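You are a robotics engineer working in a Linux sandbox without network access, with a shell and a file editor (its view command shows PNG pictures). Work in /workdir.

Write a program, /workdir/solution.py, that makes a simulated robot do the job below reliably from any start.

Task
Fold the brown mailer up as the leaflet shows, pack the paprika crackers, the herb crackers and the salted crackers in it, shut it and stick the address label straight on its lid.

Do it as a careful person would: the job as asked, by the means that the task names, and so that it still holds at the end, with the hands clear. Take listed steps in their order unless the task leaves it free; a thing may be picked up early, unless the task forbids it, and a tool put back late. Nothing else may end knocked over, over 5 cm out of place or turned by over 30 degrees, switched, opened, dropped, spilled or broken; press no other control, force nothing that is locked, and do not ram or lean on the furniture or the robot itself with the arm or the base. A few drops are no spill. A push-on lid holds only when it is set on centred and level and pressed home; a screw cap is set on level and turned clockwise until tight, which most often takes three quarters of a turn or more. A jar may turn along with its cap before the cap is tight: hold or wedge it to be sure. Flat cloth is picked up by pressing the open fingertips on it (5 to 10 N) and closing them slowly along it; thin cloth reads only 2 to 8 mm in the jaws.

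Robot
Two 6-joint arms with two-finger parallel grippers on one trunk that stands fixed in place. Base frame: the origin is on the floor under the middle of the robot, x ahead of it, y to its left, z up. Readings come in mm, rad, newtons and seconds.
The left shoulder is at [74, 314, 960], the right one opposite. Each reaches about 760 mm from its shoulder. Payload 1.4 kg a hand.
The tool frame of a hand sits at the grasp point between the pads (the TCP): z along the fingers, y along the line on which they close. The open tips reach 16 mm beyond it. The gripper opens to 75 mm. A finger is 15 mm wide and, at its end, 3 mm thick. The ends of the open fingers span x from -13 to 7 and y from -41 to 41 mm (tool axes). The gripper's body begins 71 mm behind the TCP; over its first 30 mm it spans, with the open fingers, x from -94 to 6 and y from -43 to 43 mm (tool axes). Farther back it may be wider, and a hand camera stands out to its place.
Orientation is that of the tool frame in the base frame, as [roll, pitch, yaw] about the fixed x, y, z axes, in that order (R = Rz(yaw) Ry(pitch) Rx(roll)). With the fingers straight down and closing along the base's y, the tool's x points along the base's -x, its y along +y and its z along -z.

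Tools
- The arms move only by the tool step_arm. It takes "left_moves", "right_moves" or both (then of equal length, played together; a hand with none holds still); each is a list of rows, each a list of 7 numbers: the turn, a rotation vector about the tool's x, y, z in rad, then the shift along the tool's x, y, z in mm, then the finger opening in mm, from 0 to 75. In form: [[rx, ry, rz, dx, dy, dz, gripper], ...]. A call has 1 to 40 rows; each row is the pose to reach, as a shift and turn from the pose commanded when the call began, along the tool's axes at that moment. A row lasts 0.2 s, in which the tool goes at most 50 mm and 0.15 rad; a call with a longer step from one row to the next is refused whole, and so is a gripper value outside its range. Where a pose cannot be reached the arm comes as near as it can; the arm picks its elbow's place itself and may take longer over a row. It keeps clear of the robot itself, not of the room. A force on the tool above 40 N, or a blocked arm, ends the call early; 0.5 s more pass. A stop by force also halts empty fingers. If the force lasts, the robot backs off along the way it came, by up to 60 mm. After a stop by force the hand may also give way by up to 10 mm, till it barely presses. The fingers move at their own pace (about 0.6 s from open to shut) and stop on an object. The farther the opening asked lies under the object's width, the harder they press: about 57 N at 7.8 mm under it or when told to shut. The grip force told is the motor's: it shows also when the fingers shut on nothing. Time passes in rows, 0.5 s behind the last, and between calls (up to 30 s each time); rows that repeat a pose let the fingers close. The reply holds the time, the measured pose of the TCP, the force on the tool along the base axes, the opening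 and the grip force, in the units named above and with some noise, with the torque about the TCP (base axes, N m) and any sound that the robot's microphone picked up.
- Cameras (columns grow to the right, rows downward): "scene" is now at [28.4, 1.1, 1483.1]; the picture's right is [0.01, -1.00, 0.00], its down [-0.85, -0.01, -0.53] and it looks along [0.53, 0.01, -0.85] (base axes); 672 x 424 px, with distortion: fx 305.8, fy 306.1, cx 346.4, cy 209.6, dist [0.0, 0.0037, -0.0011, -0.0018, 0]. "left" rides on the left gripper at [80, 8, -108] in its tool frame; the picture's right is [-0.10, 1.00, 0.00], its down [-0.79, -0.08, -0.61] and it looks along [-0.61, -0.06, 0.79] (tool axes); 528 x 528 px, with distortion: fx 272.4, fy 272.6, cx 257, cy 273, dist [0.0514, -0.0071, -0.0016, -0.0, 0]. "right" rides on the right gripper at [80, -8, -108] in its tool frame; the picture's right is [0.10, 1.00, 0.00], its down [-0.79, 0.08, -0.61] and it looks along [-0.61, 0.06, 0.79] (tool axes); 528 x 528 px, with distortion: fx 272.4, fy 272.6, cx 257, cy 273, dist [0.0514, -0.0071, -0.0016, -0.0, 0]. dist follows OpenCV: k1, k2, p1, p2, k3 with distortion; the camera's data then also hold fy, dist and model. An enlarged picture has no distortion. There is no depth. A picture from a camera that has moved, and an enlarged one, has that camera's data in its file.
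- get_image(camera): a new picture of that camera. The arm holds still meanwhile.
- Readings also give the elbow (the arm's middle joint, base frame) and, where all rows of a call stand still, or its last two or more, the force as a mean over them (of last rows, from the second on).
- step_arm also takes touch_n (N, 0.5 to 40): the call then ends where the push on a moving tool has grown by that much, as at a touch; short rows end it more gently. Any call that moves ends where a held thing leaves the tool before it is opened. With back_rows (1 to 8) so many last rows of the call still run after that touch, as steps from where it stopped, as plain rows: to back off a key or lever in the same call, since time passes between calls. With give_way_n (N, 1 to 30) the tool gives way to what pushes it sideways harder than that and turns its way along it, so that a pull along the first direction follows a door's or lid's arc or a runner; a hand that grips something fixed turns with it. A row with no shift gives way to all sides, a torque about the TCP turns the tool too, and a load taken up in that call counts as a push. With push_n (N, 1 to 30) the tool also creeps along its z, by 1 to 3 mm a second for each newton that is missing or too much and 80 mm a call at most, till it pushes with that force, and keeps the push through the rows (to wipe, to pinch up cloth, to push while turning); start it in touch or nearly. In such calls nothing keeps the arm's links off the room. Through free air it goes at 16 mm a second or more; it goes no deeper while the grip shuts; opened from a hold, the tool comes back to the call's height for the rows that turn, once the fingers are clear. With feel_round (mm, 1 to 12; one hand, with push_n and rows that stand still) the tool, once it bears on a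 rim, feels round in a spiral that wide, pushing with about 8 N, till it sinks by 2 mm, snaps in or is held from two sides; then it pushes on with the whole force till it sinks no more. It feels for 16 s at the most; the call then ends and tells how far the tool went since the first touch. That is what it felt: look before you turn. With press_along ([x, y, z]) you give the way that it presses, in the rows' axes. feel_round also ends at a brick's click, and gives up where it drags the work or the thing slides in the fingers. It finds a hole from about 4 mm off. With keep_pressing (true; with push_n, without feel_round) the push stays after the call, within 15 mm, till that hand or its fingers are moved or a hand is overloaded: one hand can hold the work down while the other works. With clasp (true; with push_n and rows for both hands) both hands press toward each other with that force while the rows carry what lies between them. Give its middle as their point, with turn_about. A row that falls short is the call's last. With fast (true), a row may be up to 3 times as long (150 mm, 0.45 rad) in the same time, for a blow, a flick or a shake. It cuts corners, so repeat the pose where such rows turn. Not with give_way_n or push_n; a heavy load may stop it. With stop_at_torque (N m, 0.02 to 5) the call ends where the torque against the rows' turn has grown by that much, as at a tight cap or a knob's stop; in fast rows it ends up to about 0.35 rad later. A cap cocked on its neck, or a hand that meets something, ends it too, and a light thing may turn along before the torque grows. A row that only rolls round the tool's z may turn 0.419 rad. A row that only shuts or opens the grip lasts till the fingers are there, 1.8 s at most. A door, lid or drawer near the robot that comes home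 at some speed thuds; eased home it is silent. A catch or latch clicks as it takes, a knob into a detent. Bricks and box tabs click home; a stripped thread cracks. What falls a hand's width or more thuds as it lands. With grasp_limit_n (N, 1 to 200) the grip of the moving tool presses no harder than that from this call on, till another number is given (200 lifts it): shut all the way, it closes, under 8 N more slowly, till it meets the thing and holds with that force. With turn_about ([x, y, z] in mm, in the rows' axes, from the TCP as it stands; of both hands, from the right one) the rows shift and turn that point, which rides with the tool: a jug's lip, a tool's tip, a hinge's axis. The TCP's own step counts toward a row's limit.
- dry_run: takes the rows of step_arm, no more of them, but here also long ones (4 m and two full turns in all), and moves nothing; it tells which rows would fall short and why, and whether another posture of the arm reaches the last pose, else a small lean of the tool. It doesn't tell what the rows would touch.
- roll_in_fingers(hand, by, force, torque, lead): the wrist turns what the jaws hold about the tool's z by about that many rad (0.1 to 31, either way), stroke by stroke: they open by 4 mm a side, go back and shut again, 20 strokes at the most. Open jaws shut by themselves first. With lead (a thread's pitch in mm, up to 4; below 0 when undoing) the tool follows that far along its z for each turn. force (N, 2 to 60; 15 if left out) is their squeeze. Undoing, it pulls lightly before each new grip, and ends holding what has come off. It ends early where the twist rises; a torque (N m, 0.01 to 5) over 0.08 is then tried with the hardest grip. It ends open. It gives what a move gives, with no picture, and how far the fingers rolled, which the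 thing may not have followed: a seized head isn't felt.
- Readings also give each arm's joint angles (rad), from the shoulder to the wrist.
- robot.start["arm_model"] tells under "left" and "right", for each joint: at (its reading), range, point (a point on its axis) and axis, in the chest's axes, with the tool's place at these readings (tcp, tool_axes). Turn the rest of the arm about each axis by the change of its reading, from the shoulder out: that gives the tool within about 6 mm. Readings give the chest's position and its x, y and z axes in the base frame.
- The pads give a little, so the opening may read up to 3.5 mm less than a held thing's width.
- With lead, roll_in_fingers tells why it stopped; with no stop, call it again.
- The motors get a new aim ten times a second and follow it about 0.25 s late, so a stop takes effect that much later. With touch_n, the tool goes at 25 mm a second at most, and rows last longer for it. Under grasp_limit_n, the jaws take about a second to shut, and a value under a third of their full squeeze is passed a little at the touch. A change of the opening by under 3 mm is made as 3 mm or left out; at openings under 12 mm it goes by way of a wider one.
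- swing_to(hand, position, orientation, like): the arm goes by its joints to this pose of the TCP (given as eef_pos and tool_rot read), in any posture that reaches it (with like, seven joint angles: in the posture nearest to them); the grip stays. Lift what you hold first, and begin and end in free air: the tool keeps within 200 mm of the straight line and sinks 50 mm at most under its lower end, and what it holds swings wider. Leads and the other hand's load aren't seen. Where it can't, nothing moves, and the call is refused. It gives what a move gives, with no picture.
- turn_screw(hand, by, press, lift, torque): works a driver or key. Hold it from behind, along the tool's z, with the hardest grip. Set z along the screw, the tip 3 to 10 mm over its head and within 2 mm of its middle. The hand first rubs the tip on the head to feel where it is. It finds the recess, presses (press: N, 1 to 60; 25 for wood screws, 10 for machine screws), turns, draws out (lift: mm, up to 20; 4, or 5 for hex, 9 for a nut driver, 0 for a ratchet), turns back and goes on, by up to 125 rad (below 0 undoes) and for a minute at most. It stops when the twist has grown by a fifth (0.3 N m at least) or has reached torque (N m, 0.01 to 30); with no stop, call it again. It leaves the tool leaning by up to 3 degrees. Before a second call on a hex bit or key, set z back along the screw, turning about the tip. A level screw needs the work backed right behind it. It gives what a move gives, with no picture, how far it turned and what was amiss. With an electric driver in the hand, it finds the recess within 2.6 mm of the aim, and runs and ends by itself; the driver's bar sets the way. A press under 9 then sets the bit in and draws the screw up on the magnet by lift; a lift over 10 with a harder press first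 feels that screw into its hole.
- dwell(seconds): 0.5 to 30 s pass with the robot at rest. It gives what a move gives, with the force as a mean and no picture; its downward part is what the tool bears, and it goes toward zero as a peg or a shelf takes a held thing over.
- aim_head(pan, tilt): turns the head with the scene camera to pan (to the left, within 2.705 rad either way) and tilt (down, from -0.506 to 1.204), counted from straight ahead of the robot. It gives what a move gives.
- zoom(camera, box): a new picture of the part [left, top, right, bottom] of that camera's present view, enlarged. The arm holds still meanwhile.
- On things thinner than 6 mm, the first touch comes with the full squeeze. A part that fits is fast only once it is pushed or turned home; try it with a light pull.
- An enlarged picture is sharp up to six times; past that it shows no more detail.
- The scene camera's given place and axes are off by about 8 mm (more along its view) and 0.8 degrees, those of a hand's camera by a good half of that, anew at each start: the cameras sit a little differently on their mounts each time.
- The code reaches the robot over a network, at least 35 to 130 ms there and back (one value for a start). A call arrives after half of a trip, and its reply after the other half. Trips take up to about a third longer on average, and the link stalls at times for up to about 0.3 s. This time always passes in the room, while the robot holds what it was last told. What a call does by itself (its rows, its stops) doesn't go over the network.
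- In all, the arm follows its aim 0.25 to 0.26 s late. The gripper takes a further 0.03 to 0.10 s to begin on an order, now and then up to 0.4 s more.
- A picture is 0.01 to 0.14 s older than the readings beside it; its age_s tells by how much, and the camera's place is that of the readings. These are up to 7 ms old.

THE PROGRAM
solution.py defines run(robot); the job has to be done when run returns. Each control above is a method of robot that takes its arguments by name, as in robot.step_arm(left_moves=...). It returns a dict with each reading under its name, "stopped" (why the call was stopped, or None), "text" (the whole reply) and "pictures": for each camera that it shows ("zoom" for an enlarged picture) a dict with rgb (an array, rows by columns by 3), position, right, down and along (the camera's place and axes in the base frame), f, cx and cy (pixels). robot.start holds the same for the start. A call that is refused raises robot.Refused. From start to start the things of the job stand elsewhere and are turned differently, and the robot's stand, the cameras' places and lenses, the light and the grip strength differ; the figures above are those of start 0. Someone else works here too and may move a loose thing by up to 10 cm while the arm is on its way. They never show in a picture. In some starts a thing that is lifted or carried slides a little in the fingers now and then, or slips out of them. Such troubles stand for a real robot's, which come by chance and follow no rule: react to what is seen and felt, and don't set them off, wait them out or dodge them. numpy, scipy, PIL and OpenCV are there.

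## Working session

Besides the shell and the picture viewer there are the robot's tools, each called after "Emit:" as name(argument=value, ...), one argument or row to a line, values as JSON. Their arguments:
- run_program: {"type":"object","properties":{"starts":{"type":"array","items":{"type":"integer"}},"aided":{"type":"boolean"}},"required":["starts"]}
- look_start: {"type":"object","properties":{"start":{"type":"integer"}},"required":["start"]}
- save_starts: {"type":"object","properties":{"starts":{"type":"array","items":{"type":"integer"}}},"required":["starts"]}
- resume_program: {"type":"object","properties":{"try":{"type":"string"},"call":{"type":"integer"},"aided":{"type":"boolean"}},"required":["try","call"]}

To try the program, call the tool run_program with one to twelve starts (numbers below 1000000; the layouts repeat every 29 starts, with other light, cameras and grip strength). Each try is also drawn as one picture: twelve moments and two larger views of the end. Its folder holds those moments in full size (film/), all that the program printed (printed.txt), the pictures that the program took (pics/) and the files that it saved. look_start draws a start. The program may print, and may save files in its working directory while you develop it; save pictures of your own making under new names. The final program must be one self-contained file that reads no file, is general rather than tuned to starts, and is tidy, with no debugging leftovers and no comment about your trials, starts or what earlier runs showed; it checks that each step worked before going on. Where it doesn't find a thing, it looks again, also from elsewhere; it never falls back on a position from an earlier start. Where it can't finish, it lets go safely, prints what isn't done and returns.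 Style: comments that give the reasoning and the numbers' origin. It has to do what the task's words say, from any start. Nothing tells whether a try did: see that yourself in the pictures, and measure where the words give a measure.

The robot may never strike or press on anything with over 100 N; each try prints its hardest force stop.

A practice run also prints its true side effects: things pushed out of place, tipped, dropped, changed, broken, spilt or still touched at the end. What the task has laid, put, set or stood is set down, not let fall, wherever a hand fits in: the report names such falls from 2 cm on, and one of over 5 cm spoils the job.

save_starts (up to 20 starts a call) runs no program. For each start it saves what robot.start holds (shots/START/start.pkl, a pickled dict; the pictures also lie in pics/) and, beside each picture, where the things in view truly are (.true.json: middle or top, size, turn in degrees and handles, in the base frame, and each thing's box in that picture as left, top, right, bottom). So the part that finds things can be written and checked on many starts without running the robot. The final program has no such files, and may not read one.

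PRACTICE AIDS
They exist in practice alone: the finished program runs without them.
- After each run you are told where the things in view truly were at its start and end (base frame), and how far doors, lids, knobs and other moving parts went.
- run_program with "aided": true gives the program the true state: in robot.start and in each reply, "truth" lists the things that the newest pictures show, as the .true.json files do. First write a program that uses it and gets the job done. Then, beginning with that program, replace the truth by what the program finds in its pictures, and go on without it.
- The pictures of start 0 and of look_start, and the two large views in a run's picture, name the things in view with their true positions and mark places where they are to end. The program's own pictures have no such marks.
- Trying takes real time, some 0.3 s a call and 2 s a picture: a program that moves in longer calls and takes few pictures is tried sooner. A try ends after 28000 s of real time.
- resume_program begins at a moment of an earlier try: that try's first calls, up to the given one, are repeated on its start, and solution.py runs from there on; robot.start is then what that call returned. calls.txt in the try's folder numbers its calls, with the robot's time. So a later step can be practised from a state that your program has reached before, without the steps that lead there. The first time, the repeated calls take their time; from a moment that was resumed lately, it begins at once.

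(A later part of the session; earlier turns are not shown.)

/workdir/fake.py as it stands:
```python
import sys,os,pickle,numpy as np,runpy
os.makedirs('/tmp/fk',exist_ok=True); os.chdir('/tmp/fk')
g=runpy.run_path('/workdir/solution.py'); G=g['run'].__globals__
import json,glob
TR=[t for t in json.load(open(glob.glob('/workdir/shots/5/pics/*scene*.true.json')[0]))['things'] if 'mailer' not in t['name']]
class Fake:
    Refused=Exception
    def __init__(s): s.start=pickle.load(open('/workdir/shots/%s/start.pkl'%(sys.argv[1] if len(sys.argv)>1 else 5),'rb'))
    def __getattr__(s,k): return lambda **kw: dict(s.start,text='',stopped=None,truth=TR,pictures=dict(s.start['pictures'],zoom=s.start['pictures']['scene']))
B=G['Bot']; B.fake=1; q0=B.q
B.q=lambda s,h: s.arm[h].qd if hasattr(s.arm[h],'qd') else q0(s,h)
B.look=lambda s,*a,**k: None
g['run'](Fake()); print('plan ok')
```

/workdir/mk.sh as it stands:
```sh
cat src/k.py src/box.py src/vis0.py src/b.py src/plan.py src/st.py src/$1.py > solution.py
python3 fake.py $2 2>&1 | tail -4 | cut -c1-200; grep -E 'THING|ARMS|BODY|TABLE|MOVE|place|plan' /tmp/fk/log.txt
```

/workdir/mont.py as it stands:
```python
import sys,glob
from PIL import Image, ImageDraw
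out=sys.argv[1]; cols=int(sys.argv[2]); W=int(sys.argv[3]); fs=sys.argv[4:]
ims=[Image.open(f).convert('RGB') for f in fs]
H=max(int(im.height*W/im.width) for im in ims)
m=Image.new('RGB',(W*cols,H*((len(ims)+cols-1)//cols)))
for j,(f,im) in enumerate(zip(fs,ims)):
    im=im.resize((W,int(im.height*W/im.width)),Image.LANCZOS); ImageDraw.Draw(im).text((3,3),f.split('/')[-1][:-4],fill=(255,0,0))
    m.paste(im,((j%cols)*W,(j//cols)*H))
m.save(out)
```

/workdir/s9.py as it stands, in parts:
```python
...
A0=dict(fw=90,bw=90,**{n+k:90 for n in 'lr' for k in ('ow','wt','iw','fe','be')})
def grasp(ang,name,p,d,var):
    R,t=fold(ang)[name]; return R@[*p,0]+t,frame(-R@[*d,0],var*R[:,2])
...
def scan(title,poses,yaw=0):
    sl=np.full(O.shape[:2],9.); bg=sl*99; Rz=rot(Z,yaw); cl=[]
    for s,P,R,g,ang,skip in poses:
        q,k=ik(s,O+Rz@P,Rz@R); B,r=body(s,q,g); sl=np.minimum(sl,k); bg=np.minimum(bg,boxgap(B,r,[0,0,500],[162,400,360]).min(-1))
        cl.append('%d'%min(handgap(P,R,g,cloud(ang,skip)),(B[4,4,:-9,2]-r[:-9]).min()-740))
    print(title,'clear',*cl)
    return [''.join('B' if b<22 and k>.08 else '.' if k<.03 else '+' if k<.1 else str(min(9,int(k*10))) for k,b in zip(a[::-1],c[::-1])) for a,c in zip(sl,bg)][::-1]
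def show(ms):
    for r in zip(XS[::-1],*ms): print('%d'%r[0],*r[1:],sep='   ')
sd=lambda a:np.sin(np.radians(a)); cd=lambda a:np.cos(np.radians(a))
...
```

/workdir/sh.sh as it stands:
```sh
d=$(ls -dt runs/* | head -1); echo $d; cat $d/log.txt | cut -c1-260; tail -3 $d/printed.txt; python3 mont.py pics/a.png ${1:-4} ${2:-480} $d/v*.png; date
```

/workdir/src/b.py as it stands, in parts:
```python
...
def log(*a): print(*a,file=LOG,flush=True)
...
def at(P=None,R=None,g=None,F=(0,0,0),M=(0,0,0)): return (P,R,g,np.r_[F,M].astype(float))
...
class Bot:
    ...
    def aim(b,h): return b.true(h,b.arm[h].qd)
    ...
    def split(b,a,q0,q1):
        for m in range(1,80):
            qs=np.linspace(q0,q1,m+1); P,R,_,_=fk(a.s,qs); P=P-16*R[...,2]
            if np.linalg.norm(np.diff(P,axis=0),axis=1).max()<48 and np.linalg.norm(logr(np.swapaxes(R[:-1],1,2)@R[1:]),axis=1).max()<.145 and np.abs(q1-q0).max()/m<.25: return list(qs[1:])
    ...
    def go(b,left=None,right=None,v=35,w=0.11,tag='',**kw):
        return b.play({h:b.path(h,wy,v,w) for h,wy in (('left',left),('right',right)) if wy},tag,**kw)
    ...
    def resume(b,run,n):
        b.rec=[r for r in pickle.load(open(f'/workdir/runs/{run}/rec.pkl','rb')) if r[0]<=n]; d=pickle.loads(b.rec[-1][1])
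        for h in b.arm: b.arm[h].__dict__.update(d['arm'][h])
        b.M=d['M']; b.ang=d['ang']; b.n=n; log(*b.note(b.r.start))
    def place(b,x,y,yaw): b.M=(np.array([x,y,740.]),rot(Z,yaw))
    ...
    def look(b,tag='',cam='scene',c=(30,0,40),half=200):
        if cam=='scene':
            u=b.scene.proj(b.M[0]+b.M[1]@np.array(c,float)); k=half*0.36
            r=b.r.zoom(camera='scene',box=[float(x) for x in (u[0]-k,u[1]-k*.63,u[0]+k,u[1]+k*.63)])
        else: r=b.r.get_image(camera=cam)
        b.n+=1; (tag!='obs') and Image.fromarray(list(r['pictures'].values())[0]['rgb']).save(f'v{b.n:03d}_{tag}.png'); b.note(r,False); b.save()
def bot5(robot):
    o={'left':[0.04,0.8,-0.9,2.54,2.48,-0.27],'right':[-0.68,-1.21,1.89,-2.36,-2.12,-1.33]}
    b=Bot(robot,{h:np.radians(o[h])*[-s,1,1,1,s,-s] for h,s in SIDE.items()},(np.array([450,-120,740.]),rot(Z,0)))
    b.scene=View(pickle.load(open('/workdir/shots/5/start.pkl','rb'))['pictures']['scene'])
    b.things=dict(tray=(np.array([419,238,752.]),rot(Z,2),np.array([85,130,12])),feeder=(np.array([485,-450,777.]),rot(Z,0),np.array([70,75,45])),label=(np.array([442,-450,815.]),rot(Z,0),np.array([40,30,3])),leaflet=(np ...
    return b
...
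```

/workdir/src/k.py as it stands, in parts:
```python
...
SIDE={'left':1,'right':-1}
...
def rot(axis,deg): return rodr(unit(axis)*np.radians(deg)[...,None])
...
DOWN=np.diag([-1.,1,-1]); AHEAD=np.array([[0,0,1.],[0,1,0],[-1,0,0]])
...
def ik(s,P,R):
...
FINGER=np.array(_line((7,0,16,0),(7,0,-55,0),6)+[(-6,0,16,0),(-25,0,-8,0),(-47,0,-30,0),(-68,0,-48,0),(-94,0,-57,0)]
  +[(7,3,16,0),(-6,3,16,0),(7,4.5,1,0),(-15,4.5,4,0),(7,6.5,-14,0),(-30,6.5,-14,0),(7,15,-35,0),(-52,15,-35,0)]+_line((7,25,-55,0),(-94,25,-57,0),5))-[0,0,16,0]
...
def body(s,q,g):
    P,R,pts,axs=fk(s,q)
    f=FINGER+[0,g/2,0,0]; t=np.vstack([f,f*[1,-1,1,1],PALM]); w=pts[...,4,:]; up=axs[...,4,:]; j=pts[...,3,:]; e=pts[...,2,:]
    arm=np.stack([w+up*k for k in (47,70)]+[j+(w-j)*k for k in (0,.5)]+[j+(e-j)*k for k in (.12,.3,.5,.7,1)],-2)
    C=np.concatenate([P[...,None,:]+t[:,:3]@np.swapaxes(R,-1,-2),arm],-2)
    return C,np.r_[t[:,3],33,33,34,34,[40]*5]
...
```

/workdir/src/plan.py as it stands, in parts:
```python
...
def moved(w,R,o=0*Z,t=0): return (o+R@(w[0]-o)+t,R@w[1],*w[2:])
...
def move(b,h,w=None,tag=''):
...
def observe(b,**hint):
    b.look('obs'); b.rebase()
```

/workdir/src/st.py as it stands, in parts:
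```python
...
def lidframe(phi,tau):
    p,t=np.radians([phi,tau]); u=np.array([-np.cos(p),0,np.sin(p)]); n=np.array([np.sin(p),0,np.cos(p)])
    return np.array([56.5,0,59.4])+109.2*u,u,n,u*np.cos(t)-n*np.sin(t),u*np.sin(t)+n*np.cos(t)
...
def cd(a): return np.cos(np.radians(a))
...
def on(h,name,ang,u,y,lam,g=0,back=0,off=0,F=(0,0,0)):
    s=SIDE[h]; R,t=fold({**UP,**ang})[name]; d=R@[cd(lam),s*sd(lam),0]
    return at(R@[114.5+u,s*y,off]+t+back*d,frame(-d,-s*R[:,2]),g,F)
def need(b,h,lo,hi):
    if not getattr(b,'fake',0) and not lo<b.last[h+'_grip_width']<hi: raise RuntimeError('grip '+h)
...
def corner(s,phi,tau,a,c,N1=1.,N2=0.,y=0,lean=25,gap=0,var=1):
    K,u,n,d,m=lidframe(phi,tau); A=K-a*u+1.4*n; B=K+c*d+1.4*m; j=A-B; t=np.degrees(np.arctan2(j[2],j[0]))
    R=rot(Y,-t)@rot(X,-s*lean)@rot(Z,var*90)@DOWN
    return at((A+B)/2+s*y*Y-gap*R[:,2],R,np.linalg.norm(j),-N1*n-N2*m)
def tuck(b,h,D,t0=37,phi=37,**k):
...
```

Emit:
resume_program(
  try="067_start5",
  call=243,
  aided=true,
)

```text
start 5: the program crashed; ended at 501 s after 7 calls; force stops 0; side effects: mailer lid is still touched; mailer right dust is still touched; mailer left dust is still touched; mailer flap is still touched; picture: runs/068_start5/film.png
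truly, at the start (base frame, mm): brown mailer middle [450.0, -120.0, 741.0], turned -90.0 degrees; paprika crackers middle [415.0, 313.0, 753.0], turned -174.0 degrees; brown mailer inside top [454.0, -120.0, 743.0], turned -90.0 degrees; herb crackers middle [419.0, 238.0, 753.0], turned 179.0 degrees; salted crackers middle [422.0, 163.0, 753.0], turned -175.0 degrees; address label middle [442.0, -450.0, 815.0], turned -90.0 degrees; brown mailer right front ear middle [366.0, -240.0, 741.0], turned to -0.0 degrees (shut 90.0, open 0.0); brown mailer front wall middle [365.0, -120.0, 741.0], turned to 0.0 degrees (shut 90.0, open 0.0); brown mailer right outer wall middle [450.0, -248.0, 741.0], turned to -0.0 degrees (shut 90.0, open 0.0); brown mailer right wall top middle [450.0, -280.0, 741.0], turned to 0.0 degrees (shut 90.0, open 0.0); brown mailer right inner wall middle [450.0, -312.0, 741.0], turned to 0.0 degrees (shut 90.0, open 0.0); brown mailer left front ear middle [366.0, 0.0, 741.0], turned to -0.0 degrees (shut 90.0, open 0.0); brown mailer right back ear middle [534.0, -240.0, 741.0], turned to 0.0 degrees (shut 90.0, open 0.0); brown mailer back wall middle [536.0, -120.0, 741.0], turned to -0.0 degrees (shut 90.0, open 0.0); brown mailer left outer wall middle [450.0, 8.0, 741.0], turned to -0.0 degrees (shut 90.0, open 0.0); brown mailer left wall top middle [450.0, 40.0, 741.0], turned to 0.0 degrees (shut 90.0, open 0.0)
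truly, at the end (base frame, mm): brown mailer middle [405.0, -40.0, 742.0], turned -92.0 degrees; paprika crackers middle [415.0, 11.0, 752.0], turned -178.0 degrees; brown mailer inside top [409.0, -40.0, 743.0], turned -92.0 degrees; herb crackers middle [416.0, -93.0, 752.0], turned 177.0 degrees; salted crackers middle [418.0, -45.0, 752.0], turned -177.0 degrees; address label middle [442.0, -450.0, 815.0], turned -90.0 degrees; brown mailer right lid wing middle [456.0, -108.0, 855.0], turned to 172.0 degrees (shut 90.0, open 0.0); brown mailer left lid wing middle [446.0, 56.0, 856.0], turned to 61.2 degrees (shut 90.0, open 0.0); brown mailer lid middle [461.0, -42.0, 854.0], turned to -0.7 degrees (shut 90.0, open 0.0); brown mailer left wall top middle [407.0, 55.0, 799.0], turned to 92.9 degrees (shut 90.0, open 0.0); brown mailer right wall top middle [402.0, -135.0, 799.0], turned to 92.5 degrees (shut 90.0, open 0.0); brown mailer tuck flap middle [456.0, -42.0, 934.0], turned to 14.4 degrees (shut 90.0, open 0.0); brown mailer back wall middle [461.0, -42.0, 771.0], turned to 90.2 degrees (shut 90.0, open 0.0); brown mailer left outer wall middle [407.0, 58.0, 771.0], turned to 89.5 degrees (shut 90.0, open 0.0); brown mailer left inner wall middle [407.0, 51.0, 771.0], turned to 86.4 degrees (shut 90.0, open 0.0); brown mailer right inner wall middle [402.0, -131.0, 771.0], turned to 86.8 degrees (shut 90.0, open 0.0)
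truly, parts that move: brown mailer right front ear turns from 90 (shut) to 0 (open) degrees: -0 at the start, -0 to -0 on the way, -0 at the end; brown mailer front wall turns from 90 (shut) to 0 (open) degrees: 0 at the start, 0 to 89.1 on the way, 89.1 at the end; brown mailer right outer wall turns from 90 (shut) to 0 (open) degrees: -0 at the start, -0 to 89.5 on the way, 89.5 at the end; brown mailer right wall top turns from 90 (shut) to 0 (open) degrees: 0 at the start, 0 to 92.7 on the way, 92.5 at the end; brown mailer right inner wall turns from 90 (shut) to 0 (open) degrees: 0 at the start, 0 to 86.8 on the way, 86.8 at the end; brown mailer left front ear turns from 90 (shut) to 0 (open) degrees: -0 at the start, -0 to -0 on the way, -0 at the end; brown mailer right back ear turns from 90 (shut) to 0 (open) degrees: 0 at the start, 0 to 0 on the way, 0 at the end; brown mailer back wall turns from 90 (shut) to 0 (open) degrees: -0 at the start, -0 to 90.2 on the way, 90.2 at the end
Traceback (most recent call last):
  File "solution.py", line 574, in run
    move(b,'left',on('left','llw',{},52,110,72,g=30,back=55)); D=wings(b); tuck(b,'right',D,var=1,lean=15); move(b,'left'); move(b,'right'); observe(b); log(b.ang)
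                                                                 ~~~~~^^^
  File "solution.py", line 546, in wings
    b.go(**B(lambda h:[D(h,64,18,f=1)]*2+[D(h,64,0)]*3),tag='squeeze'); b.ang.update(llw=170,rlw=170); b.look('squeeze',half=150); need(b,'left',3.5,20)
                                                                                                                                   ~~~~^^^^^^^^^^^^^^^^^
  File "solution.py", line 525, in need
    if not getattr(b,'fake',0) and not lo<b.last[h+'_grip_width']<hi: raise RuntimeError('grip '+h)
                                                                      ^^^^^^^^^^^^^^^^^^^^^^^^^^^^^
RuntimeError: grip left
```

```bash
cd /workdir && bash sh.sh 3 560
```

```text
runs/068_start5
box=-5,0,1,0,0 bw=90 liw=86 lwt=93 riw=87 row=90 rwt=93 tf=37
245 grip L e0,-1,5 F0,0,0 g2.1 R e-2,1,-3 F-1,1,0 g2.1 | box=0,1,2,-2,0
246 twist L e2,1,5 F-1,0,1 g2.1 R e0,-4,-3 F1,-2,3 g2.1 | llw=94 rlw=92
247 back L e3,0,5 F1,-1,-1 g24.1 R e-1,1,2 F1,0,-1 g24.1 | llw=47 rlw=45
248 die L e2,-1,6 F0,3,1 g36.1 R e-4,2,0 F0,-2,0 g36.3 | box=4,-19,1,-1,0 llw=110 rlw=137
249 squeeze L e3,1,5 F-1,0,0 g0.0 R e1,-1,0 F-2,1,2 g8.7 | box=5,-30,2,-2,0 llw=61 rlw=172 tf=14
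    if not getattr(b,'fake',0) and not lo<b.last[h+'_grip_width']<hi: raise RuntimeError('grip '+h)
                                                                      ^^^^^^^^^^^^^^^^^^^^^^^^^^^^^
RuntimeError: grip left
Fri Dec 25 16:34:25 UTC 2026
```

```bash
cd /workdir && cat > s10.py <<'E'
exec(open('s9.py').read().split('if __name__')[0])
XS=np.arange(350,511,20.); O=np.array([[(x,y,740) for y in YS] for x in XS])
NF=len(FINGER)
def W(s,ang,u,w,lam,var):
    n='lr'[s<0]+'lw'; return grasp(ang,n,(114.5+u,s*(86+w)),(cd(lam),s*sd(lam)),var*s)
for var in (1,-1):
  ms=[]
  for lam in (10,20,30,40,50):
    ps=[]
    for t,l in ((0,8),(45,8),(92,8),(92,25),(92,40)):
        ang={**A0,'llw':t,'rlw':t,'tf':55,'l':l}
        for s in (1,-1): ps.append((s,*W(s,ang,72,28,lam,var),3,ang,('lr'[s<0]+'lw',)))
    ms.append(scan(f'var{var} lam{lam}',ps[::2]+ps[1::2][:0])); ms.append(scan(f'   both',ps))
    o=[]
    for x in (400,450):
      for a,c in zip(ps[::2],ps[1::2]):
        B=[body(p[0],ik(p[0],p[1]+[x,0,740],p[2])[0],3) for p in (a,c)]
        o.append(int((np.linalg.norm(B[0][0][:,None]-B[1][0],axis=-1)-B[0][1][:,None]-B[1][1]).min()))
    print('  arms',o)
  show(ms)
E
python3 s10.py
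```

```text
var1 lam10 clear 17 12 -8 -8 -8
   both clear 17 17 12 12 -8 -8 -8 -8 -8 -8
  arms [86, 103, 11, 5, 6, 86, 103, 21, 17, 21]
var1 lam20 clear 16 16 1 1 1
   both clear 16 16 16 16 1 1 1 1 1 1
  arms [137, 139, 7, 5, 13, 137, 139, 17, 18, 28]
var1 lam30 clear 16 16 12 12 12
   both clear 16 16 16 16 12 12 12 12 12 12
  arms [189, 176, 5, 9, 28, 189, 176, 17, 23, 43]
var1 lam40 clear 15 15 16 16 2
   both clear 15 15 15 15 16 16 16 16 2 2
  arms [217, 197, 7, 20, 55, 217, 197, 20, 35, 65]
var1 lam50 clear 17 17 17 12 -3
   both clear 17 17 17 17 17 18 12 12 -3 -3
  arms [219, 198, 14, 41, 62, 219, 198, 27, 53, 69]
510   .........   .........   .........   .........   .........   .........   .........   .........   .........   .........
490   .........   .........   .........   .........   .........   .........   .........   .........   .........   .........
470   .........   .........   .........   .........   .........   .........   .........   .........   .........   .........
450   .........   .........   .........   .........   .........   .........   .........   .........   .........   .........
430   .........   .........   .........   .........   .........   .........   .........   .........   .........   .........
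410   .........   .........   .........   .........   .........   .........   .........   .........   .........   .........
390   .........   .........   .........   .........   .........   .........   .........   .........   .........   .........
370   .........   .........   .........   .........   .........   .........   .........   .........   .........   .........
350   .........   .........   .........   .........   .........   .........   .........   .........   .........   .........
var-1 lam10 clear 0 -2 -7 -7 -7
   both clear 0 0 -2 -2 -7 -8 -7 -8 -7 -8
  arms [68, 44, 33, 28, 29, 68, 44, 40, 37, 40]
var-1 lam20 clear 6 1 -10 -10 -10
   both clear 6 6 1 1 -10 -10 -10 -10 -10 -10
  arms [101, 72, 29, 27, 33, 101, 72, 37, 37, 45]
var-1 lam30 clear 13 4 -9 -9 -9
   both clear 13 13 4 4 -9 -9 -9 -9 -9 -9
  arms [138, 103, 27, 29, 44, 138, 103, 35, 40, 55]
var-1 lam40 clear 20 8 -7 -7 -7
   both clear 20 20 8 8 -7 -7 -7 -7 -7 -7
  arms [177, 134, 27, 37, 64, 177, 134, 36, 47, 72]
var-1 lam50 clear 21 14 -4 -4 -4
   both clear 21 21 14 14 -4 -4 -4 -4 -4 -4
  arms [218, 166, 31, 52, 73, 218, 166, 41, 61, 73]
510   44321....   ....1....   444432+..   ..+232+..   44554431.   .1344431.   +11233443   +1123211+   ......+11   .........
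490   444432...   ...232...   55555431.   .1345431.   445666542   245666542   .+1123455   .+11211+.   .......+1   .........
470   5555442..   ..24442..   455655531   135555531   344567654   344565443   ..+123455   ..+121+..   ........1   .........
450   55555442.   .2445442.   345566653   345565543   234456666   234454432   ..+123345   ..+121+..   ........+   .........
430   456655542   245555542   334566665   334565433   223456665   223454322   ...+12344   ...+1+...   ........+   .........
410   445666554   445666544   233456766   233454332   112345655   112343211   ...+12344   ...+1+...   .........   .........
390   344566655   344565443   123456766   123454321   +12345555   +1234321+   ...+12443   ...+1+...   .........   .........
370   234566665   234565432   112346666   112343211   .+1234554   .+12321+.   ...+13433   ...+1+...   .........   .........
350   BBBBBBBBB   BBBBBBBBB   +BBBBBBBB   +BBBBBBB+   ..BBBBBBB   ..BBBBB..   ...+BBBBB   ...+B+...   .........   .........
```

```bash
cd /workdir && tail -2 runs/068_start5/calls.txt; cat > src/e24.py <<E
def run(robot):
    b=bot5(robot); b.resume('068_start5',250); b.ang.update(tf=37,l=0,llw=60,rlw=170)
    D=lambda h,y,g=36,f=0,l=0,**k: on(h,'l',{'l':l},50,y,74,g,off=g/2-8.5 if g>17 else 0,F=[0,-SIDE[h]*f,0],**k)
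    w=D('right',64,0); b.go(right=[at(w[0]+[0,-10,0],w[1],0,[0,0,-6])]*3,left=[D('left',140,36)],v=15,tag='back'); observe(b)
    b.go(left=[D('left',140),D('left',112,f=1),D('left',85,f=3.5),D('left',60,f=3)],v=12,tag='die')
    b.go(left=[D('left',60,18,f=1)]*2+[D('left',60,0)]*3,tag='squeeze'); b.ang.update(llw=170); b.look('squeeze',half=150); need(b,'left',3.5,20)
    b.place(400,-10,0); b.go(left=[D('left',60,0)],right=[D('right',60,0)],v=15); observe(b)
    tuck(b,'right',D,var=1,lean=15); move(b,'left'); move(b,'right'); observe(b); log(b.ang)
E
bash mk.sh e24
```

```text
249 501.3 s step_arm
250 501.3 s zoom
plan ok
MOVE right  gap 7
```

Emit:
resume_program(
  try="068_start5",
  call=250,
  aided=true,
)

```text
start 5: the program crashed; ended at 522 s after 14 calls; force stops 0; side effects: mailer lid is still touched; mailer flap is still touched; mailer left dust is still touched; picture: runs/069_start5/film.png
truly, at the start (base frame, mm): brown mailer middle [450.0, -120.0, 741.0], turned -90.0 degrees; paprika crackers middle [415.0, 313.0, 753.0], turned -174.0 degrees; brown mailer inside top [454.0, -120.0, 743.0], turned -90.0 degrees; herb crackers middle [419.0, 238.0, 753.0], turned 179.0 degrees; salted crackers middle [422.0, 163.0, 753.0], turned -175.0 degrees; address label middle [442.0, -450.0, 815.0], turned -90.0 degrees; brown mailer right front ear middle [366.0, -240.0, 741.0], turned to -0.0 degrees (shut 90.0, open 0.0); brown mailer front wall middle [365.0, -120.0, 741.0], turned to 0.0 degrees (shut 90.0, open 0.0); brown mailer right outer wall middle [450.0, -248.0, 741.0], turned to -0.0 degrees (shut 90.0, open 0.0); brown mailer right wall top middle [450.0, -280.0, 741.0], turned to 0.0 degrees (shut 90.0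, open 0.0); brown mailer right inner wall middle [450.0, -312.0, 741.0], turned to 0.0 degrees (shut 90.0, open 0.0); brown mailer left front ear middle [366.0, 0.0, 741.0], turned to -0.0 degrees (shut 90.0, open 0.0); brown mailer right back ear middle [534.0, -240.0, 741.0], turned to 0.0 degrees (shut 90.0, open 0.0); brown mailer back wall middle [536.0, -120.0, 741.0], turned to -0.0 degrees (shut 90.0, open 0.0); brown mailer left outer wall middle [450.0, 8.0, 741.0], turned to -0.0 degrees (shut 90.0, open 0.0); brown mailer left wall top middle [450.0, 40.0, 741.0], turned to 0.0 degrees (shut 90.0, open 0.0)
truly, at the end (base frame, mm): brown mailer middle [424.0, -13.0, 742.0], turned -84.0 degrees; paprika crackers middle [426.0, 38.0, 752.0], turned -171.0 degrees; brown mailer inside top [428.0, -13.0, 743.0], turned -84.0 degrees; herb crackers middle [439.0, -65.0, 752.0], turned -176.0 degrees; salted crackers middle [435.0, -18.0, 752.0], turned -170.0 degrees; address label middle [442.0, -450.0, 815.0], turned -90.0 degrees; brown mailer left lid wing middle [425.0, 53.0, 828.0], turned to 172.0 degrees (shut 90.0, open 0.0); brown mailer tuck flap middle [364.0, -19.0, 854.0], turned to 47.7 degrees (shut 90.0, open 0.0); brown mailer left wall top middle [415.0, 81.0, 799.0], turned to 92.8 degrees (shut 90.0, open 0.0); brown mailer left inner wall middle [415.0, 77.0, 771.0], turned to 86.5 degrees (shut 90.0, open 0.0); brown mailer left outer wall middle [415.0, 85.0, 771.0], turned to 89.5 degrees (shut 90.0, open 0.0); brown mailer lid middle [434.0, -13.0, 830.0], turned to 55.4 degrees (shut 90.0, open 0.0); brown mailer front wall middle [368.0, -19.0, 770.0], turned to 89.4 degrees (shut 90.0, open 0.0); brown mailer right lid wing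 middle [430.0, -96.0, 813.0], turned to 102.5 degrees (shut 90.0, open 0.0); brown mailer back wall middle [480.0, -8.0, 771.0], turned to 90.9 degrees (shut 90.0, open 0.0); brown mailer right wall top middle [433.0, -108.0, 799.0], turned to 92.5 degrees (shut 90.0, open 0.0)
truly, parts that move: brown mailer right front ear turns from 90 (shut) to 0 (open) degrees: -0 at the start, -0 to 89.5 on the way, 89.5 at the end; brown mailer front wall turns from 90 (shut) to 0 (open) degrees: 0 at the start, 0 to 89.4 on the way, 89.4 at the end; brown mailer right outer wall turns from 90 (shut) to 0 (open) degrees: -0 at the start, -0 to 89.5 on the way, 89.5 at the end; brown mailer right wall top turns from 90 (shut) to 0 (open) degrees: 0 at the start, 0 to 92.6 on the way, 92.5 at the end; brown mailer right inner wall turns from 90 (shut) to 0 (open) degrees: 0 at the start, 0 to 86.8 on the way, 86.8 at the end; brown mailer left front ear turns from 90 (shut) to 0 (open) degrees: -0 at the start, -0 to -0 on the way, -0 at the end; brown mailer right back ear turns from 90 (shut) to 0 (open) degrees: 0 at the start, 0 to 89.5 on the way, 89.5 at the end; brown mailer back wall turns from 90 (shut) to 0 (open) degrees: -0 at the start, -0 to 91.3 on the way, 90.9 at the end
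Traceback (most recent call last):
  File "solution.py", line 579, in run
    tuck(b,'right',D,var=1,lean=15); move(b,'left'); move(b,'right'); observe(b); log(b.ang)
    ~~~~^^^^^^^^^^^^^^^^^^^^^^^^^^^
  File "solution.py", line 564, in tuck
    if b.ang['tf']<85 and not getattr(b,'fake',0): raise RuntimeError('V')
                                                   ^^^^^^^^^^^^^^^^^^^^^^^
RuntimeError: V
```

```bash
cd /workdir && bash sh.sh 3 560
```

```text
runs/069_start5
box=5,-30,2,-2,0 bw=90 liw=86 llw=61 low=90 lwt=93 rbe=90 rlw=172 rwt=92 tf=14
251 back L e4,-1,2 F1,1,0 g36.0 R e0,5,-2 F0,2,6 g8.6 | box=2,-32,2,0,0 riw=87 row=90
252 rebase [402. -42.] 0.0
253 die L e-3,-5,7 F0,2,0 g36.0 | box=1,-3,2,0,0 llw=141
254 squeeze L e-3,-4,6 F-2,0,-1 g6.5 | llw=172
257 rebase [399. -25.] 0.0
258 leave R e-1,0,-1 F-1,2,0 g29.6 | box=6,10,2,1,0 rlw=103 tf=25
260 lower L e-5,-1,-1 F0,2,6 g6.4 | box=8,5,2,2,0 l=50
263 V L e6,4,-4 F2,-1,2 g6.5 R e-8,-3,11 F-5,-2,10 g43.0 | box=25,12,2,6,0 l=55 tf=48
    if b.ang['tf']<85 and not getattr(b,'fake',0): raise RuntimeError('V')
                                                   ^^^^^^^^^^^^^^^^^^^^^^^
RuntimeError: V
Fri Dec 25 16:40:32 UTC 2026
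```

View /workdir/pics/a.png

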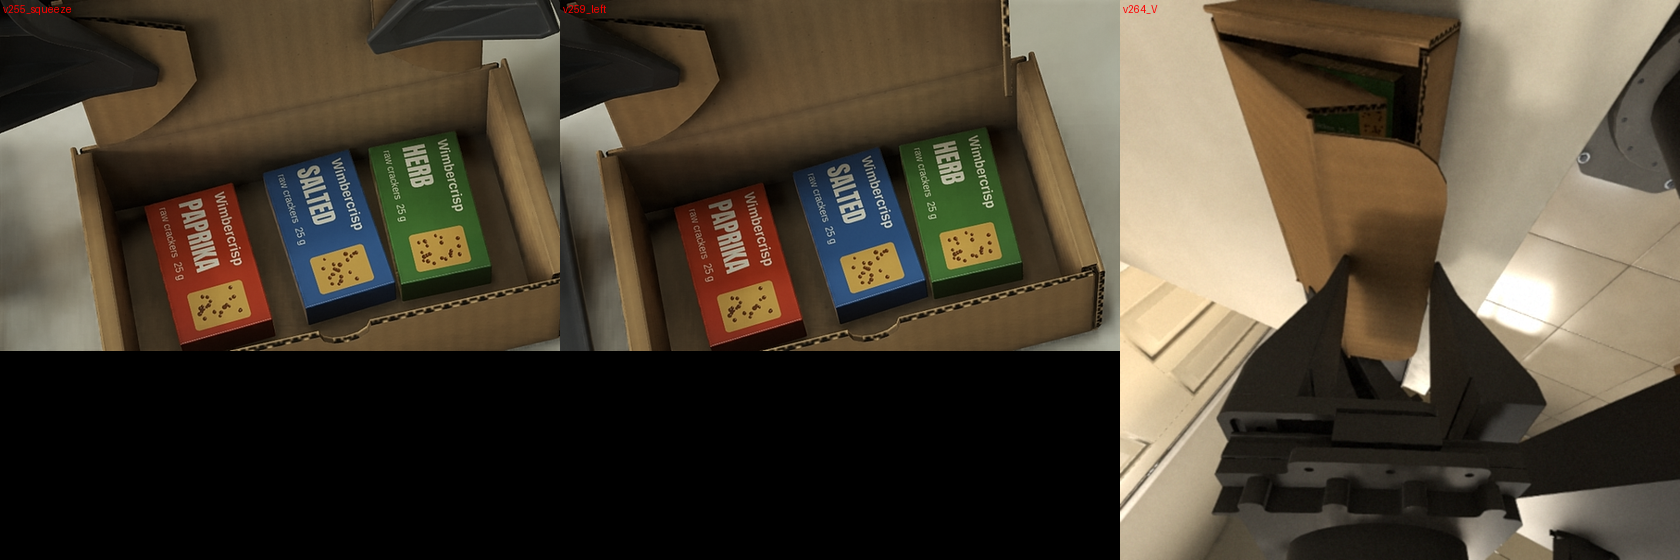

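```bash
cd /workdir && cat > src/e25.py <<E
def run(robot):
    b=bot5(robot); b.resume('067_start5',243); b.ang.update(tf=37,l=0,llw=0,rlw=0)
    move(b,'left',on('left','llw',{},52,110,72,g=30,back=55))
    W=lambda h,t,**k: on(h,h[0]+'lw',{h[0]+'lw':t},52,110,72,**k); B=lambda f: {h:f(h) for h in SIDE}
    b.go(**B(lambda h:[W(h,0,g=30)]+[W(h,0)]*3),v=15,tag='grip')
    b.go(**B(lambda h:[W(h,t,F=[0,0,-1.5]) for t in np.linspace(0,93,8)[1:]]),w=.13,tag='twist')
    b.go(right=[W('right',t,F=[0,0,-1.5]) for t in (78,63,48,63,78,93)*2],w=.13,tag='cycle')
    b.go(**B(lambda h:[W(h,t) for t in (80,65)]+[W(h,65,g=36)]*4),w=.13,tag='back'); b.look('a'); log(b.ang['llw'],b.ang['rlw'])
    b.go(**B(lambda h:[W(h,65)]*3+[W(h,t,F=[0,0,-1.5]) for t in (80,93)]),w=.13,tag='twist')
    b.r.dwell(seconds=8); b.n+=1
    b.go(**B(lambda h:[W(h,t) for t in (80,72)]+[W(h,72,g=36)]*4),w=.13,tag='back'); b.look('b'); log(b.ang['llw'],b.ang['rlw'])
E
bash mk.sh e25
```

```text
plan ok
```

Emit:
resume_program(
  try="067_start5",
  call=243,
  aided=true,
)

```text
start 5: the program ran to its end; ended at 517 s after 10 calls; force stops 0; side effects: mailer left dust is still touched; picture: runs/070_start5/film.png
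truly, at the start (base frame, mm): brown mailer middle [450.0, -120.0, 741.0], turned -90.0 degrees; paprika crackers middle [415.0, 313.0, 753.0], turned -174.0 degrees; brown mailer inside top [454.0, -120.0, 743.0], turned -90.0 degrees; herb crackers middle [419.0, 238.0, 753.0], turned 179.0 degrees; salted crackers middle [422.0, 163.0, 753.0], turned -175.0 degrees; address label middle [442.0, -450.0, 815.0], turned -90.0 degrees; brown mailer right front ear middle [366.0, -240.0, 741.0], turned to -0.0 degrees (shut 90.0, open 0.0); brown mailer front wall middle [365.0, -120.0, 741.0], turned to 0.0 degrees (shut 90.0, open 0.0); brown mailer right outer wall middle [450.0, -248.0, 741.0], turned to -0.0 degrees (shut 90.0, open 0.0); brown mailer right wall top middle [450.0, -280.0, 741.0], turned to 0.0 degrees (shut 90.0, open 0.0); brown mailer right inner wall middle [450.0, -312.0, 741.0], turned to 0.0 degrees (shut 90.0, open 0.0); brown mailer left front ear middle [366.0, 0.0, 741.0], turned to -0.0 degrees (shut 90.0, open 0.0); brown mailer right back ear middle [534.0, -240.0, 741.0], turned to 0.0 degrees (shut 90.0, open 0.0); brown mailer back wall middle [536.0, -120.0, 741.0], turned to -0.0 degrees (shut 90.0, open 0.0); brown mailer left outer wall middle [450.0, 8.0, 741.0], turned to -0.0 degrees (shut 90.0, open 0.0); brown mailer left wall top middle [450.0, 40.0, 741.0], turned to 0.0 degrees (shut 90.0, open 0.0)
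truly, at the end (base frame, mm): brown mailer middle [400.0, -7.0, 741.0], turned -91.0 degrees; paprika crackers middle [409.0, 45.0, 752.0], turned -179.0 degrees; brown mailer inside top [404.0, -7.0, 743.0], turned -91.0 degrees; herb crackers middle [409.0, -59.0, 752.0], turned 178.0 degrees; salted crackers middle [412.0, -10.0, 752.0], turned -178.0 degrees; address label middle [442.0, -450.0, 815.0], turned -90.0 degrees; brown mailer left lid wing middle [440.0, 91.0, 855.0], turned to 57.4 degrees (shut 90.0, open 0.0); brown mailer right lid wing middle [436.0, -107.0, 855.0], turned to 53.1 degrees (shut 90.0, open 0.0); brown mailer right wall top middle [398.0, -102.0, 799.0], turned to 92.5 degrees (shut 90.0, open 0.0); brown mailer left wall top middle [402.0, 88.0, 799.0], turned to 92.9 degrees (shut 90.0, open 0.0); brown mailer right outer wall middle [398.0, -105.0, 771.0], turned to 89.5 degrees (shut 90.0, open 0.0); brown mailer right inner wall middle [398.0, -98.0, 771.0], turned to 86.8 degrees (shut 90.0, open 0.0); brown mailer right back ear middle [429.0, -103.0, 769.0], turned to 89.5 degrees (shut 90.0, open 0.0); brown mailer left inner wall middle [402.0, 85.0, 771.0], turned to 86.4 degrees (shut 90.0, open 0.0); brown mailer left outer wall middle [402.0, 92.0, 771.0], turned to 89.5 degrees (shut 90.0, open 0.0); brown mailer right front ear middle [366.0, -101.0, 769.0], turned to 89.5 degrees (shut 90.0, open 0.0)
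truly, parts that move: brown mailer right front ear turns from 90 (shut) to 0 (open) degrees: -0 at the start, -0 to 89.5 on the way, 89.5 at the end; brown mailer front wall turns from 90 (shut) to 0 (open) degrees: 0 at the start, 0 to 0 on the way, 0 at the end; brown mailer right outer wall turns from 90 (shut) to 0 (open) degrees: -0 at the start, -0 to 89.5 on the way, 89.5 at the end; brown mailer right wall top turns from 90 (shut) to 0 (open) degrees: 0 at the start, 0 to 92.6 on the way, 92.5 at the end; brown mailer right inner wall turns from 90 (shut) to 0 (open) degrees: 0 at the start, 0 to 86.8 on the way, 86.8 at the end; brown mailer left front ear turns from 90 (shut) to 0 (open) degrees: -0 at the start, -0 to -0 on the way, -0 at the end; brown mailer right back ear turns from 90 (shut) to 0 (open) degrees: 0 at the start, 0 to 89.5 on the way, 89.5 at the end; brown mailer back wall turns from 90 (shut) to 0 (open) degrees: -0 at the start, -0 to 90.1 on the way, 90.1 at the end
```

```bash
cd /workdir && bash sh.sh 3 560
```

```text
runs/070_start5
box=-5,0,1,0,0 bw=90 rbe=90 rfe=90 riw=87 row=90 rwt=93 tf=37
245 grip L e1,-1,4 F1,0,0 g2.1 R e-2,1,-3 F-1,1,0 g2.1 | box=1,1,2,-3,0 liw=86 low=90 lwt=93 rlw=-3
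246 twist L e2,1,4 F-1,1,1 g2.1 R e0,-4,-3 F1,-2,3 g2.1 | llw=94 rlw=92
247 cycle R e-1,-3,-3 F-1,-2,2 g2.1 |
248 back L e2,0,6 F0,-2,-1 g36.1 R e-1,0,-1 F0,0,-1 g36.1 | llw=54 rlw=48
54.4 48.1
250 twist L e2,4,3 F-1,2,2 g2.1 R e0,-1,-2 F-1,-1,2 g2.1 | llw=94 rlw=92
252 back L e1,1,4 F0,0,0 g36.1 R e-3,0,-3 F1,2,-1 g36.1 | llw=57 rlw=53
57.4 53.1
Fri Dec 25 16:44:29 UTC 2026
```

```bash
cd /workdir && tail -2 runs/069_start5/calls.txt; cat > src/e26.py <<E
def run(robot):
    b=bot5(robot); b.resume('069_start5',264); h='right'; o='left'; s=-1; phi=35
    V=lambda *a,**j: corner(s,*a,y=15,lean=15,**j)
    P,R=b.aim(h); b.go(right=[at(P-35*R[:,2],R,70)],left=[at(F=[0,0,-8],M=[0,-.3,0])],v=15,tag='back'); b.look('a',cam=h); observe(b); t0=b.ang['tf']; phi=90-b.ang['l']; log(t0,phi)
    PL,RL=b.aim(o); hinge=np.array([56.5,0,59.4])
    def low(w):
        F=np.array([0,0,-8])-w[3][:3]*[.5,0,.5]; return at(PL,RL,0,F,-.1*Y-(np.cross(PL-hinge,F)+np.cross(w[0]-hinge,w[3][:3]))*Y/1000)
    b.go(**{h:[V(phi,t0,24,38,0,gap=15),V(phi,t0,24,38,0,gap=4)]},v=15)
    W=[V(phi,*x) for x in ((t0,24,38,1,0),(t0+8,24,38,1.5,2),(55,24,38,1.5,3),(65,24,38,1.5,3.5),(75,24,38,1.5,3.5))]
    b.go(**{h:W,o:[low(w) for w in W]},v=6,tag='V1'); b.look('V',cam=h)
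    W=[V(phi,*x) for x in ((85,26,38,1.5,3),(95,28,37,2,2),(105,30,35,2,1))]
    b.go(**{h:W,o:[low(w) for w in W]},v=6,tag='V2'); b.look('V',cam=h)
    if b.ang['tf']<85 and not getattr(b,'fake',0): raise RuntimeError('V')
    b.go(**{h:[V(phi,105,30,35,1.8)],o:[at(PL,RL)]}); b.go(**{o:[at(g=16)]*2+[at(PL-25*RL[:,2]),at(PL-80*RL[:,2])]},v=15,tag='out')
    b.go(**{h:[V(32,112,30,33,1.8),V(27,112,30,30,2),V(19,110,30,28,2)]},v=5,tag='in'); b.look('in',cam=h)
    def one(phi,t,a,g=75,gap=0,f=0):
        K,u,n,_,_=lidframe(phi,80); R=rot(Y,-t)@rot(X,-s*15)@rot(Z,90)@DOWN
        return at(K-a*u+(1.4+gap)*n-g/2*(rot(Y,-t)@X)+s*15*Y,R,g,-f*n)
    b.go(**{h:[one(19,25,28,55,f=3),one(10,22,25,f=4),one(0,22,22,f=6),one(0,22,22,f=9)]},v=6,tag='shut'); b.look('shut',cam=h)
    b.go(**{h:[one(0,22,22),one(0,22,22,gap=70)]},v=12,tag='off'); b.look('off',cam=h)
E
bash mk.sh e26
```

```text
263 522.0 s step_arm
264 522.0 s get_image
plan ok
```

Emit:
resume_program(
  try="069_start5",
  call=264,
  aided=true,
)

```text
start 5: the program ran to its end; ended at 541 s after 16 calls; force stops 0; side effects: mailer flap is still touched; picture: runs/071_start5/film.png
truly, at the start (base frame, mm): brown mailer middle [450.0, -120.0, 741.0], turned -90.0 degrees; paprika crackers middle [415.0, 313.0, 753.0], turned -174.0 degrees; brown mailer inside top [454.0, -120.0, 743.0], turned -90.0 degrees; herb crackers middle [419.0, 238.0, 753.0], turned 179.0 degrees; salted crackers middle [422.0, 163.0, 753.0], turned -175.0 degrees; address label middle [442.0, -450.0, 815.0], turned -90.0 degrees; brown mailer right front ear middle [366.0, -240.0, 741.0], turned to -0.0 degrees (shut 90.0, open 0.0); brown mailer front wall middle [365.0, -120.0, 741.0], turned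 to 0.0 degrees (shut 90.0, open 0.0); brown mailer right outer wall middle [450.0, -248.0, 741.0], turned to -0.0 degrees (shut 90.0, open 0.0); brown mailer right wall top middle [450.0, -280.0, 741.0], turned to 0.0 degrees (shut 90.0, open 0.0); brown mailer right inner wall middle [450.0, -312.0, 741.0], turned to 0.0 degrees (shut 90.0, open 0.0); brown mailer left front ear middle [366.0, 0.0, 741.0], turned to -0.0 degrees (shut 90.0, open 0.0); brown mailer right back ear middle [534.0, -240.0, 741.0], turned to 0.0 degrees (shut 90.0, open 0.0); brown mailer back wall middle [536.0, -120.0, 741.0], turned to -0.0 degrees (shut 90.0, open 0.0); brown mailer left outer wall middle [450.0, 8.0, 741.0], turned to -0.0 degrees (shut 90.0, open 0.0); brown mailer left wall top middle [450.0, 40.0, 741.0], turned to 0.0 degrees (shut 90.0, open 0.0)
truly, at the end (base frame, mm): brown mailer middle [429.0, -12.0, 741.0], turned -83.0 degrees; herb crackers middle [445.0, -65.0, 752.0], turned -174.0 degrees; salted crackers middle [440.0, -16.0, 752.0], turned -169.0 degrees; brown mailer tuck flap middle [374.0, -18.0, 868.0], turned to 40.0 degrees (shut 90.0, open 0.0); brown mailer left lid wing middle [418.0, 70.0, 819.0], turned to 103.2 degrees (shut 90.0, open 0.0); brown mailer left wall top middle [418.0, 83.0, 799.0], turned to 92.8 degrees (shut 90.0, open 0.0); brown mailer left outer wall middle [417.0, 86.0, 771.0], turned to 89.5 degrees (shut 90.0, open 0.0); brown mailer left inner wall middle [418.0, 79.0, 771.0], turned to 86.5 degrees (shut 90.0, open 0.0); brown mailer left front ear middle [386.0, 79.0, 769.0], turned to 89.5 degrees (shut 90.0, open 0.0); brown mailer lid middle [441.0, -10.0, 834.0], turned to 49.7 degrees (shut 90.0, open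 0.0); brown mailer front wall middle [373.0, -18.0, 770.0], turned to 90.6 degrees (shut 90.0, open 0.0); brown mailer right lid wing middle [438.0, -94.0, 818.0], turned to 101.7 degrees (shut 90.0, open 0.0); brown mailer right wall top middle [440.0, -106.0, 799.0], turned to 92.4 degrees (shut 90.0, open 0.0); brown mailer right front ear middle [409.0, -110.0, 769.0], turned to 89.5 degrees (shut 90.0, open 0.0); brown mailer right inner wall middle [440.0, -102.0, 771.0], turned to 86.9 degrees (shut 90.0, open 0.0); brown mailer right outer wall middle [441.0, -109.0, 771.0], turned to 89.5 degrees (shut 90.0, open 0.0)
truly, parts that move: brown mailer right front ear turns from 90 (shut) to 0 (open) degrees: -0 at the start, -0 to 89.5 on the way, 89.5 at the end; brown mailer front wall turns from 90 (shut) to 0 (open) degrees: 0 at the start, 0 to 90.6 on the way, 90.6 at the end; brown mailer right outer wall turns from 90 (shut) to 0 (open) degrees: -0 at the start, -0 to 89.5 on the way, 89.5 at the end; brown mailer right wall top turns from 90 (shut) to 0 (open) degrees: 0 at the start, 0 to 92.5 on the way, 92.4 at the end; brown mailer right inner wall turns from 90 (shut) to 0 (open) degrees: 0 at the start, 0 to 86.9 on the way, 86.9 at the end; brown mailer left front ear turns from 90 (shut) to 0 (open) degrees: -0 at the start, -0 to 89.5 on the way, 89.5 at the end; brown mailer right back ear turns from 90 (shut) to 0 (open) degrees: 0 at the start, 0 to 0 on the way, 0 at the end; brown mailer back wall turns from 90 (shut) to 0 (open) degrees: -0 at the start, -0 to 91.3 on the way, 91.3 at the end
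```

```bash
cd /workdir && bash sh.sh 3 520
```

```text
runs/071_start5
box=25,12,2,6,0 bw=91 fw=89 l=55 liw=86 llw=172 low=90 lwt=93 rlw=102 rwt=92 tf=48
265 back L e8,6,-4 F0,1,5 g6.4 R e-2,1,-1 F0,0,0 g69.9 | box=29,13,1,7,0 tf=34
267 rebase [428. -12.] 7.0
34.2 35.5
269 V1 L e7,4,-4 F2,0,4 g6.5 R e1,-2,3 F1,1,5 g51.0 | tf=74
271 V2 L e7,5,-5 F1,0,6 g6.5 R e-6,-2,4 F0,0,4 g42.0 | tf=95
274 out L e1,-1,5 F1,-1,-2 g16.5 | box=4,2,1,7,0 llw=103 tf=83
275 in R e-11,-2,-8 F-1,0,1 g34.8 | box=8,2,1,8,0 l=80 rfe=90 tf=62
277 shut R e1,-2,3 F-2,-1,12 g75.0 | box=3,1,1,8,0 l=87 tf=39
279 off R e1,-2,0 F1,-1,-1 g74.9 | l=50
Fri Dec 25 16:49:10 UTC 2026
```

View /workdir/pics/a.png

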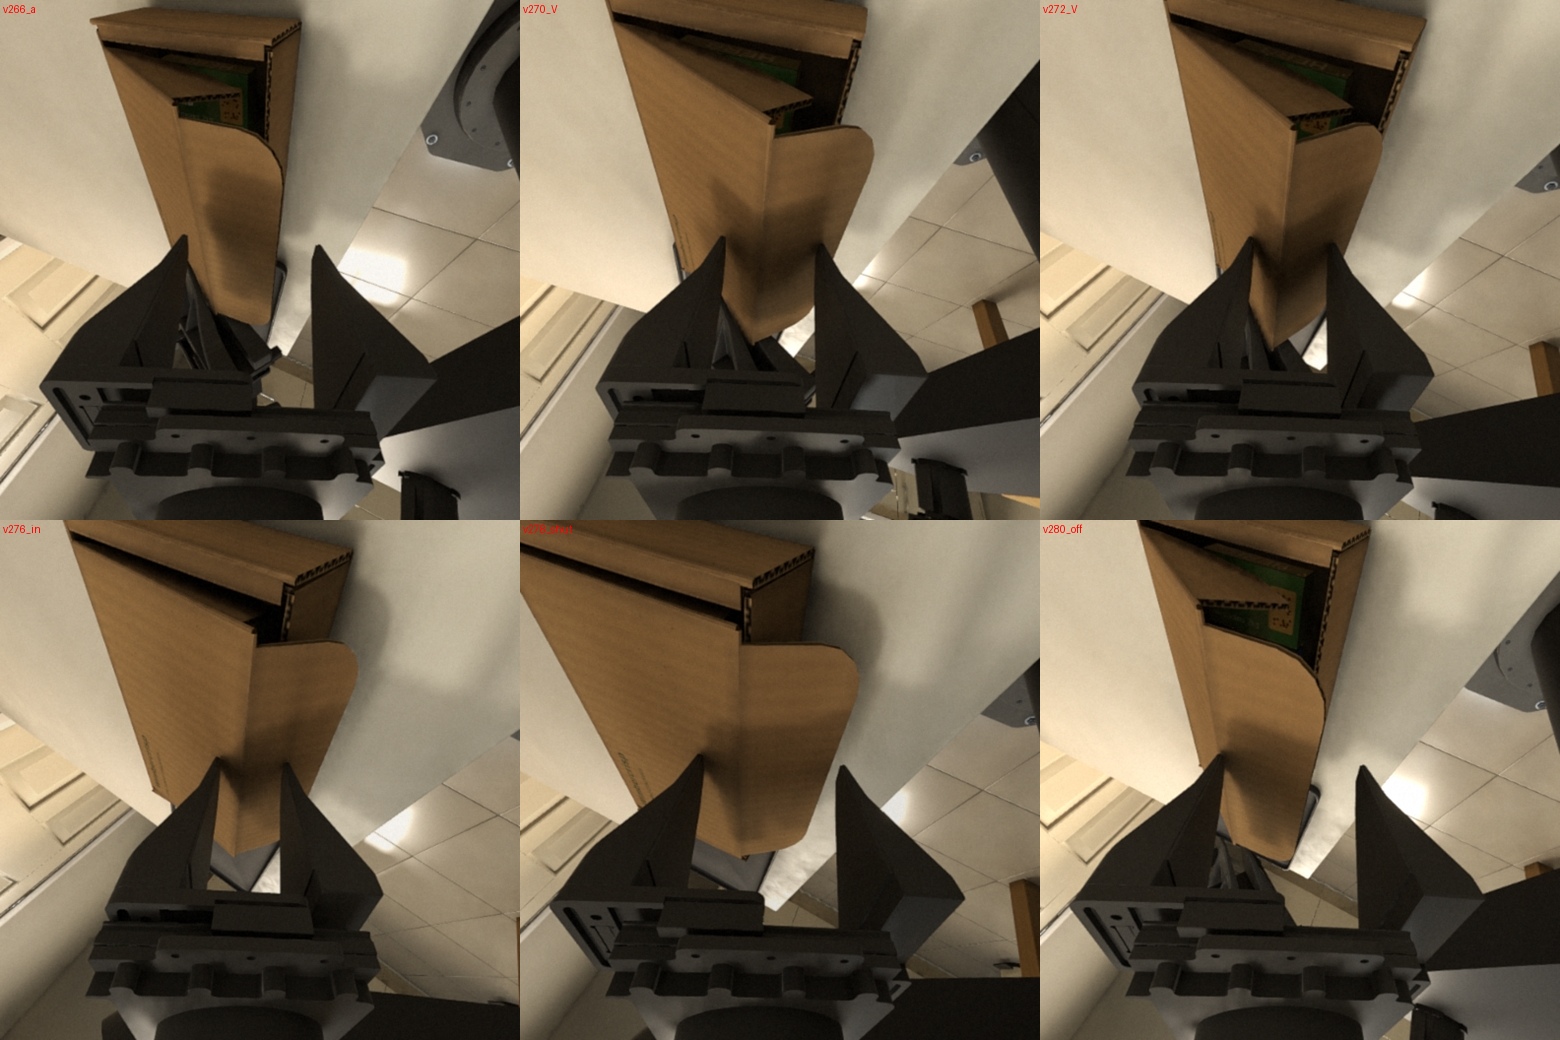

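```bash
cd /workdir && cat > src/e27.py <<E
def run(robot):
    b=bot5(robot); b.resume('071_start5',272); h='right'; o='left'; s=-1
    V=lambda *a,**j: corner(s,*a,y=15,lean=15,**j)
    PL,RL=b.aim(o); hinge=np.array([56.5,0,59.4])
    def low(w,phi):
        P,R=moved((PL,RL),rot(Y,phi-35.5),hinge); F=np.array([0,0,-7])-w[3][:3]*[.5,0,.5]; return at(P,R,0,F,-.1*Y-(np.cross(P-hinge,F)+np.cross(w[0]-hinge,w[3][:3]))*Y/1000)
    for XX in (((35,112,32,36,3,2.5),(35,120,34,36,3,2.5)),((30,120,34,34,3,2),(25,118,34,30,3,2),(21,114,32,26,3,1.5))):
        b.go(**{h:[V(*x) for x in XX],o:[low(V(*x),x[0]) for x in XX]},v=5,tag='V3'); b.look('V',cam=h)
    P,R=b.aim(o); b.go(**{h:[V(21,114,32,26,1.5)],o:[at(P,R)]}); b.go(**{o:[at(g=12)]*2+[at(P-25*R[:,2]),at(P-80*R[:,2])]},v=15,tag='out'); b.look('out',cam=h)
    def one(phi,t,a,g=75,gap=0,f=0):
        K,u,n,_,_=lidframe(phi,80); R=rot(Y,-t)@rot(X,-s*15)@rot(Z,90)@DOWN
        return at(K-a*u+(1.4+gap)*n-g/2*(rot(Y,-t)@X)+s*15*Y,R,g,-f*n)
    b.go(**{h:[one(19,25,28,55,f=3),one(10,22,25,f=4),one(0,22,22,f=6),one(0,22,22,f=9)]},v=6,tag='shut'); b.look('shut',cam=h)
    b.go(**{h:[one(0,22,22),one(0,22,22,gap=70)]},v=12,tag='off'); b.look('off',cam=h)
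E
bash mk.sh e27
```

```text
  File "/workdir/solution.py", line 147, in solve
    if sl<0.01: raise RuntimeError(f'unreachable {h} {P} {np.degrees(q)}')
                ^^^^^^^^^^^^^^^^^^^^^^^^^^^^^^^^^^^^^^^^^^^^^^^^^^^^^^^^^^
RuntimeError: unreachable left [-9.6 52.1 80.5] [-20.1  47.1  55.8 -87.8 -54.8  74.6]
```

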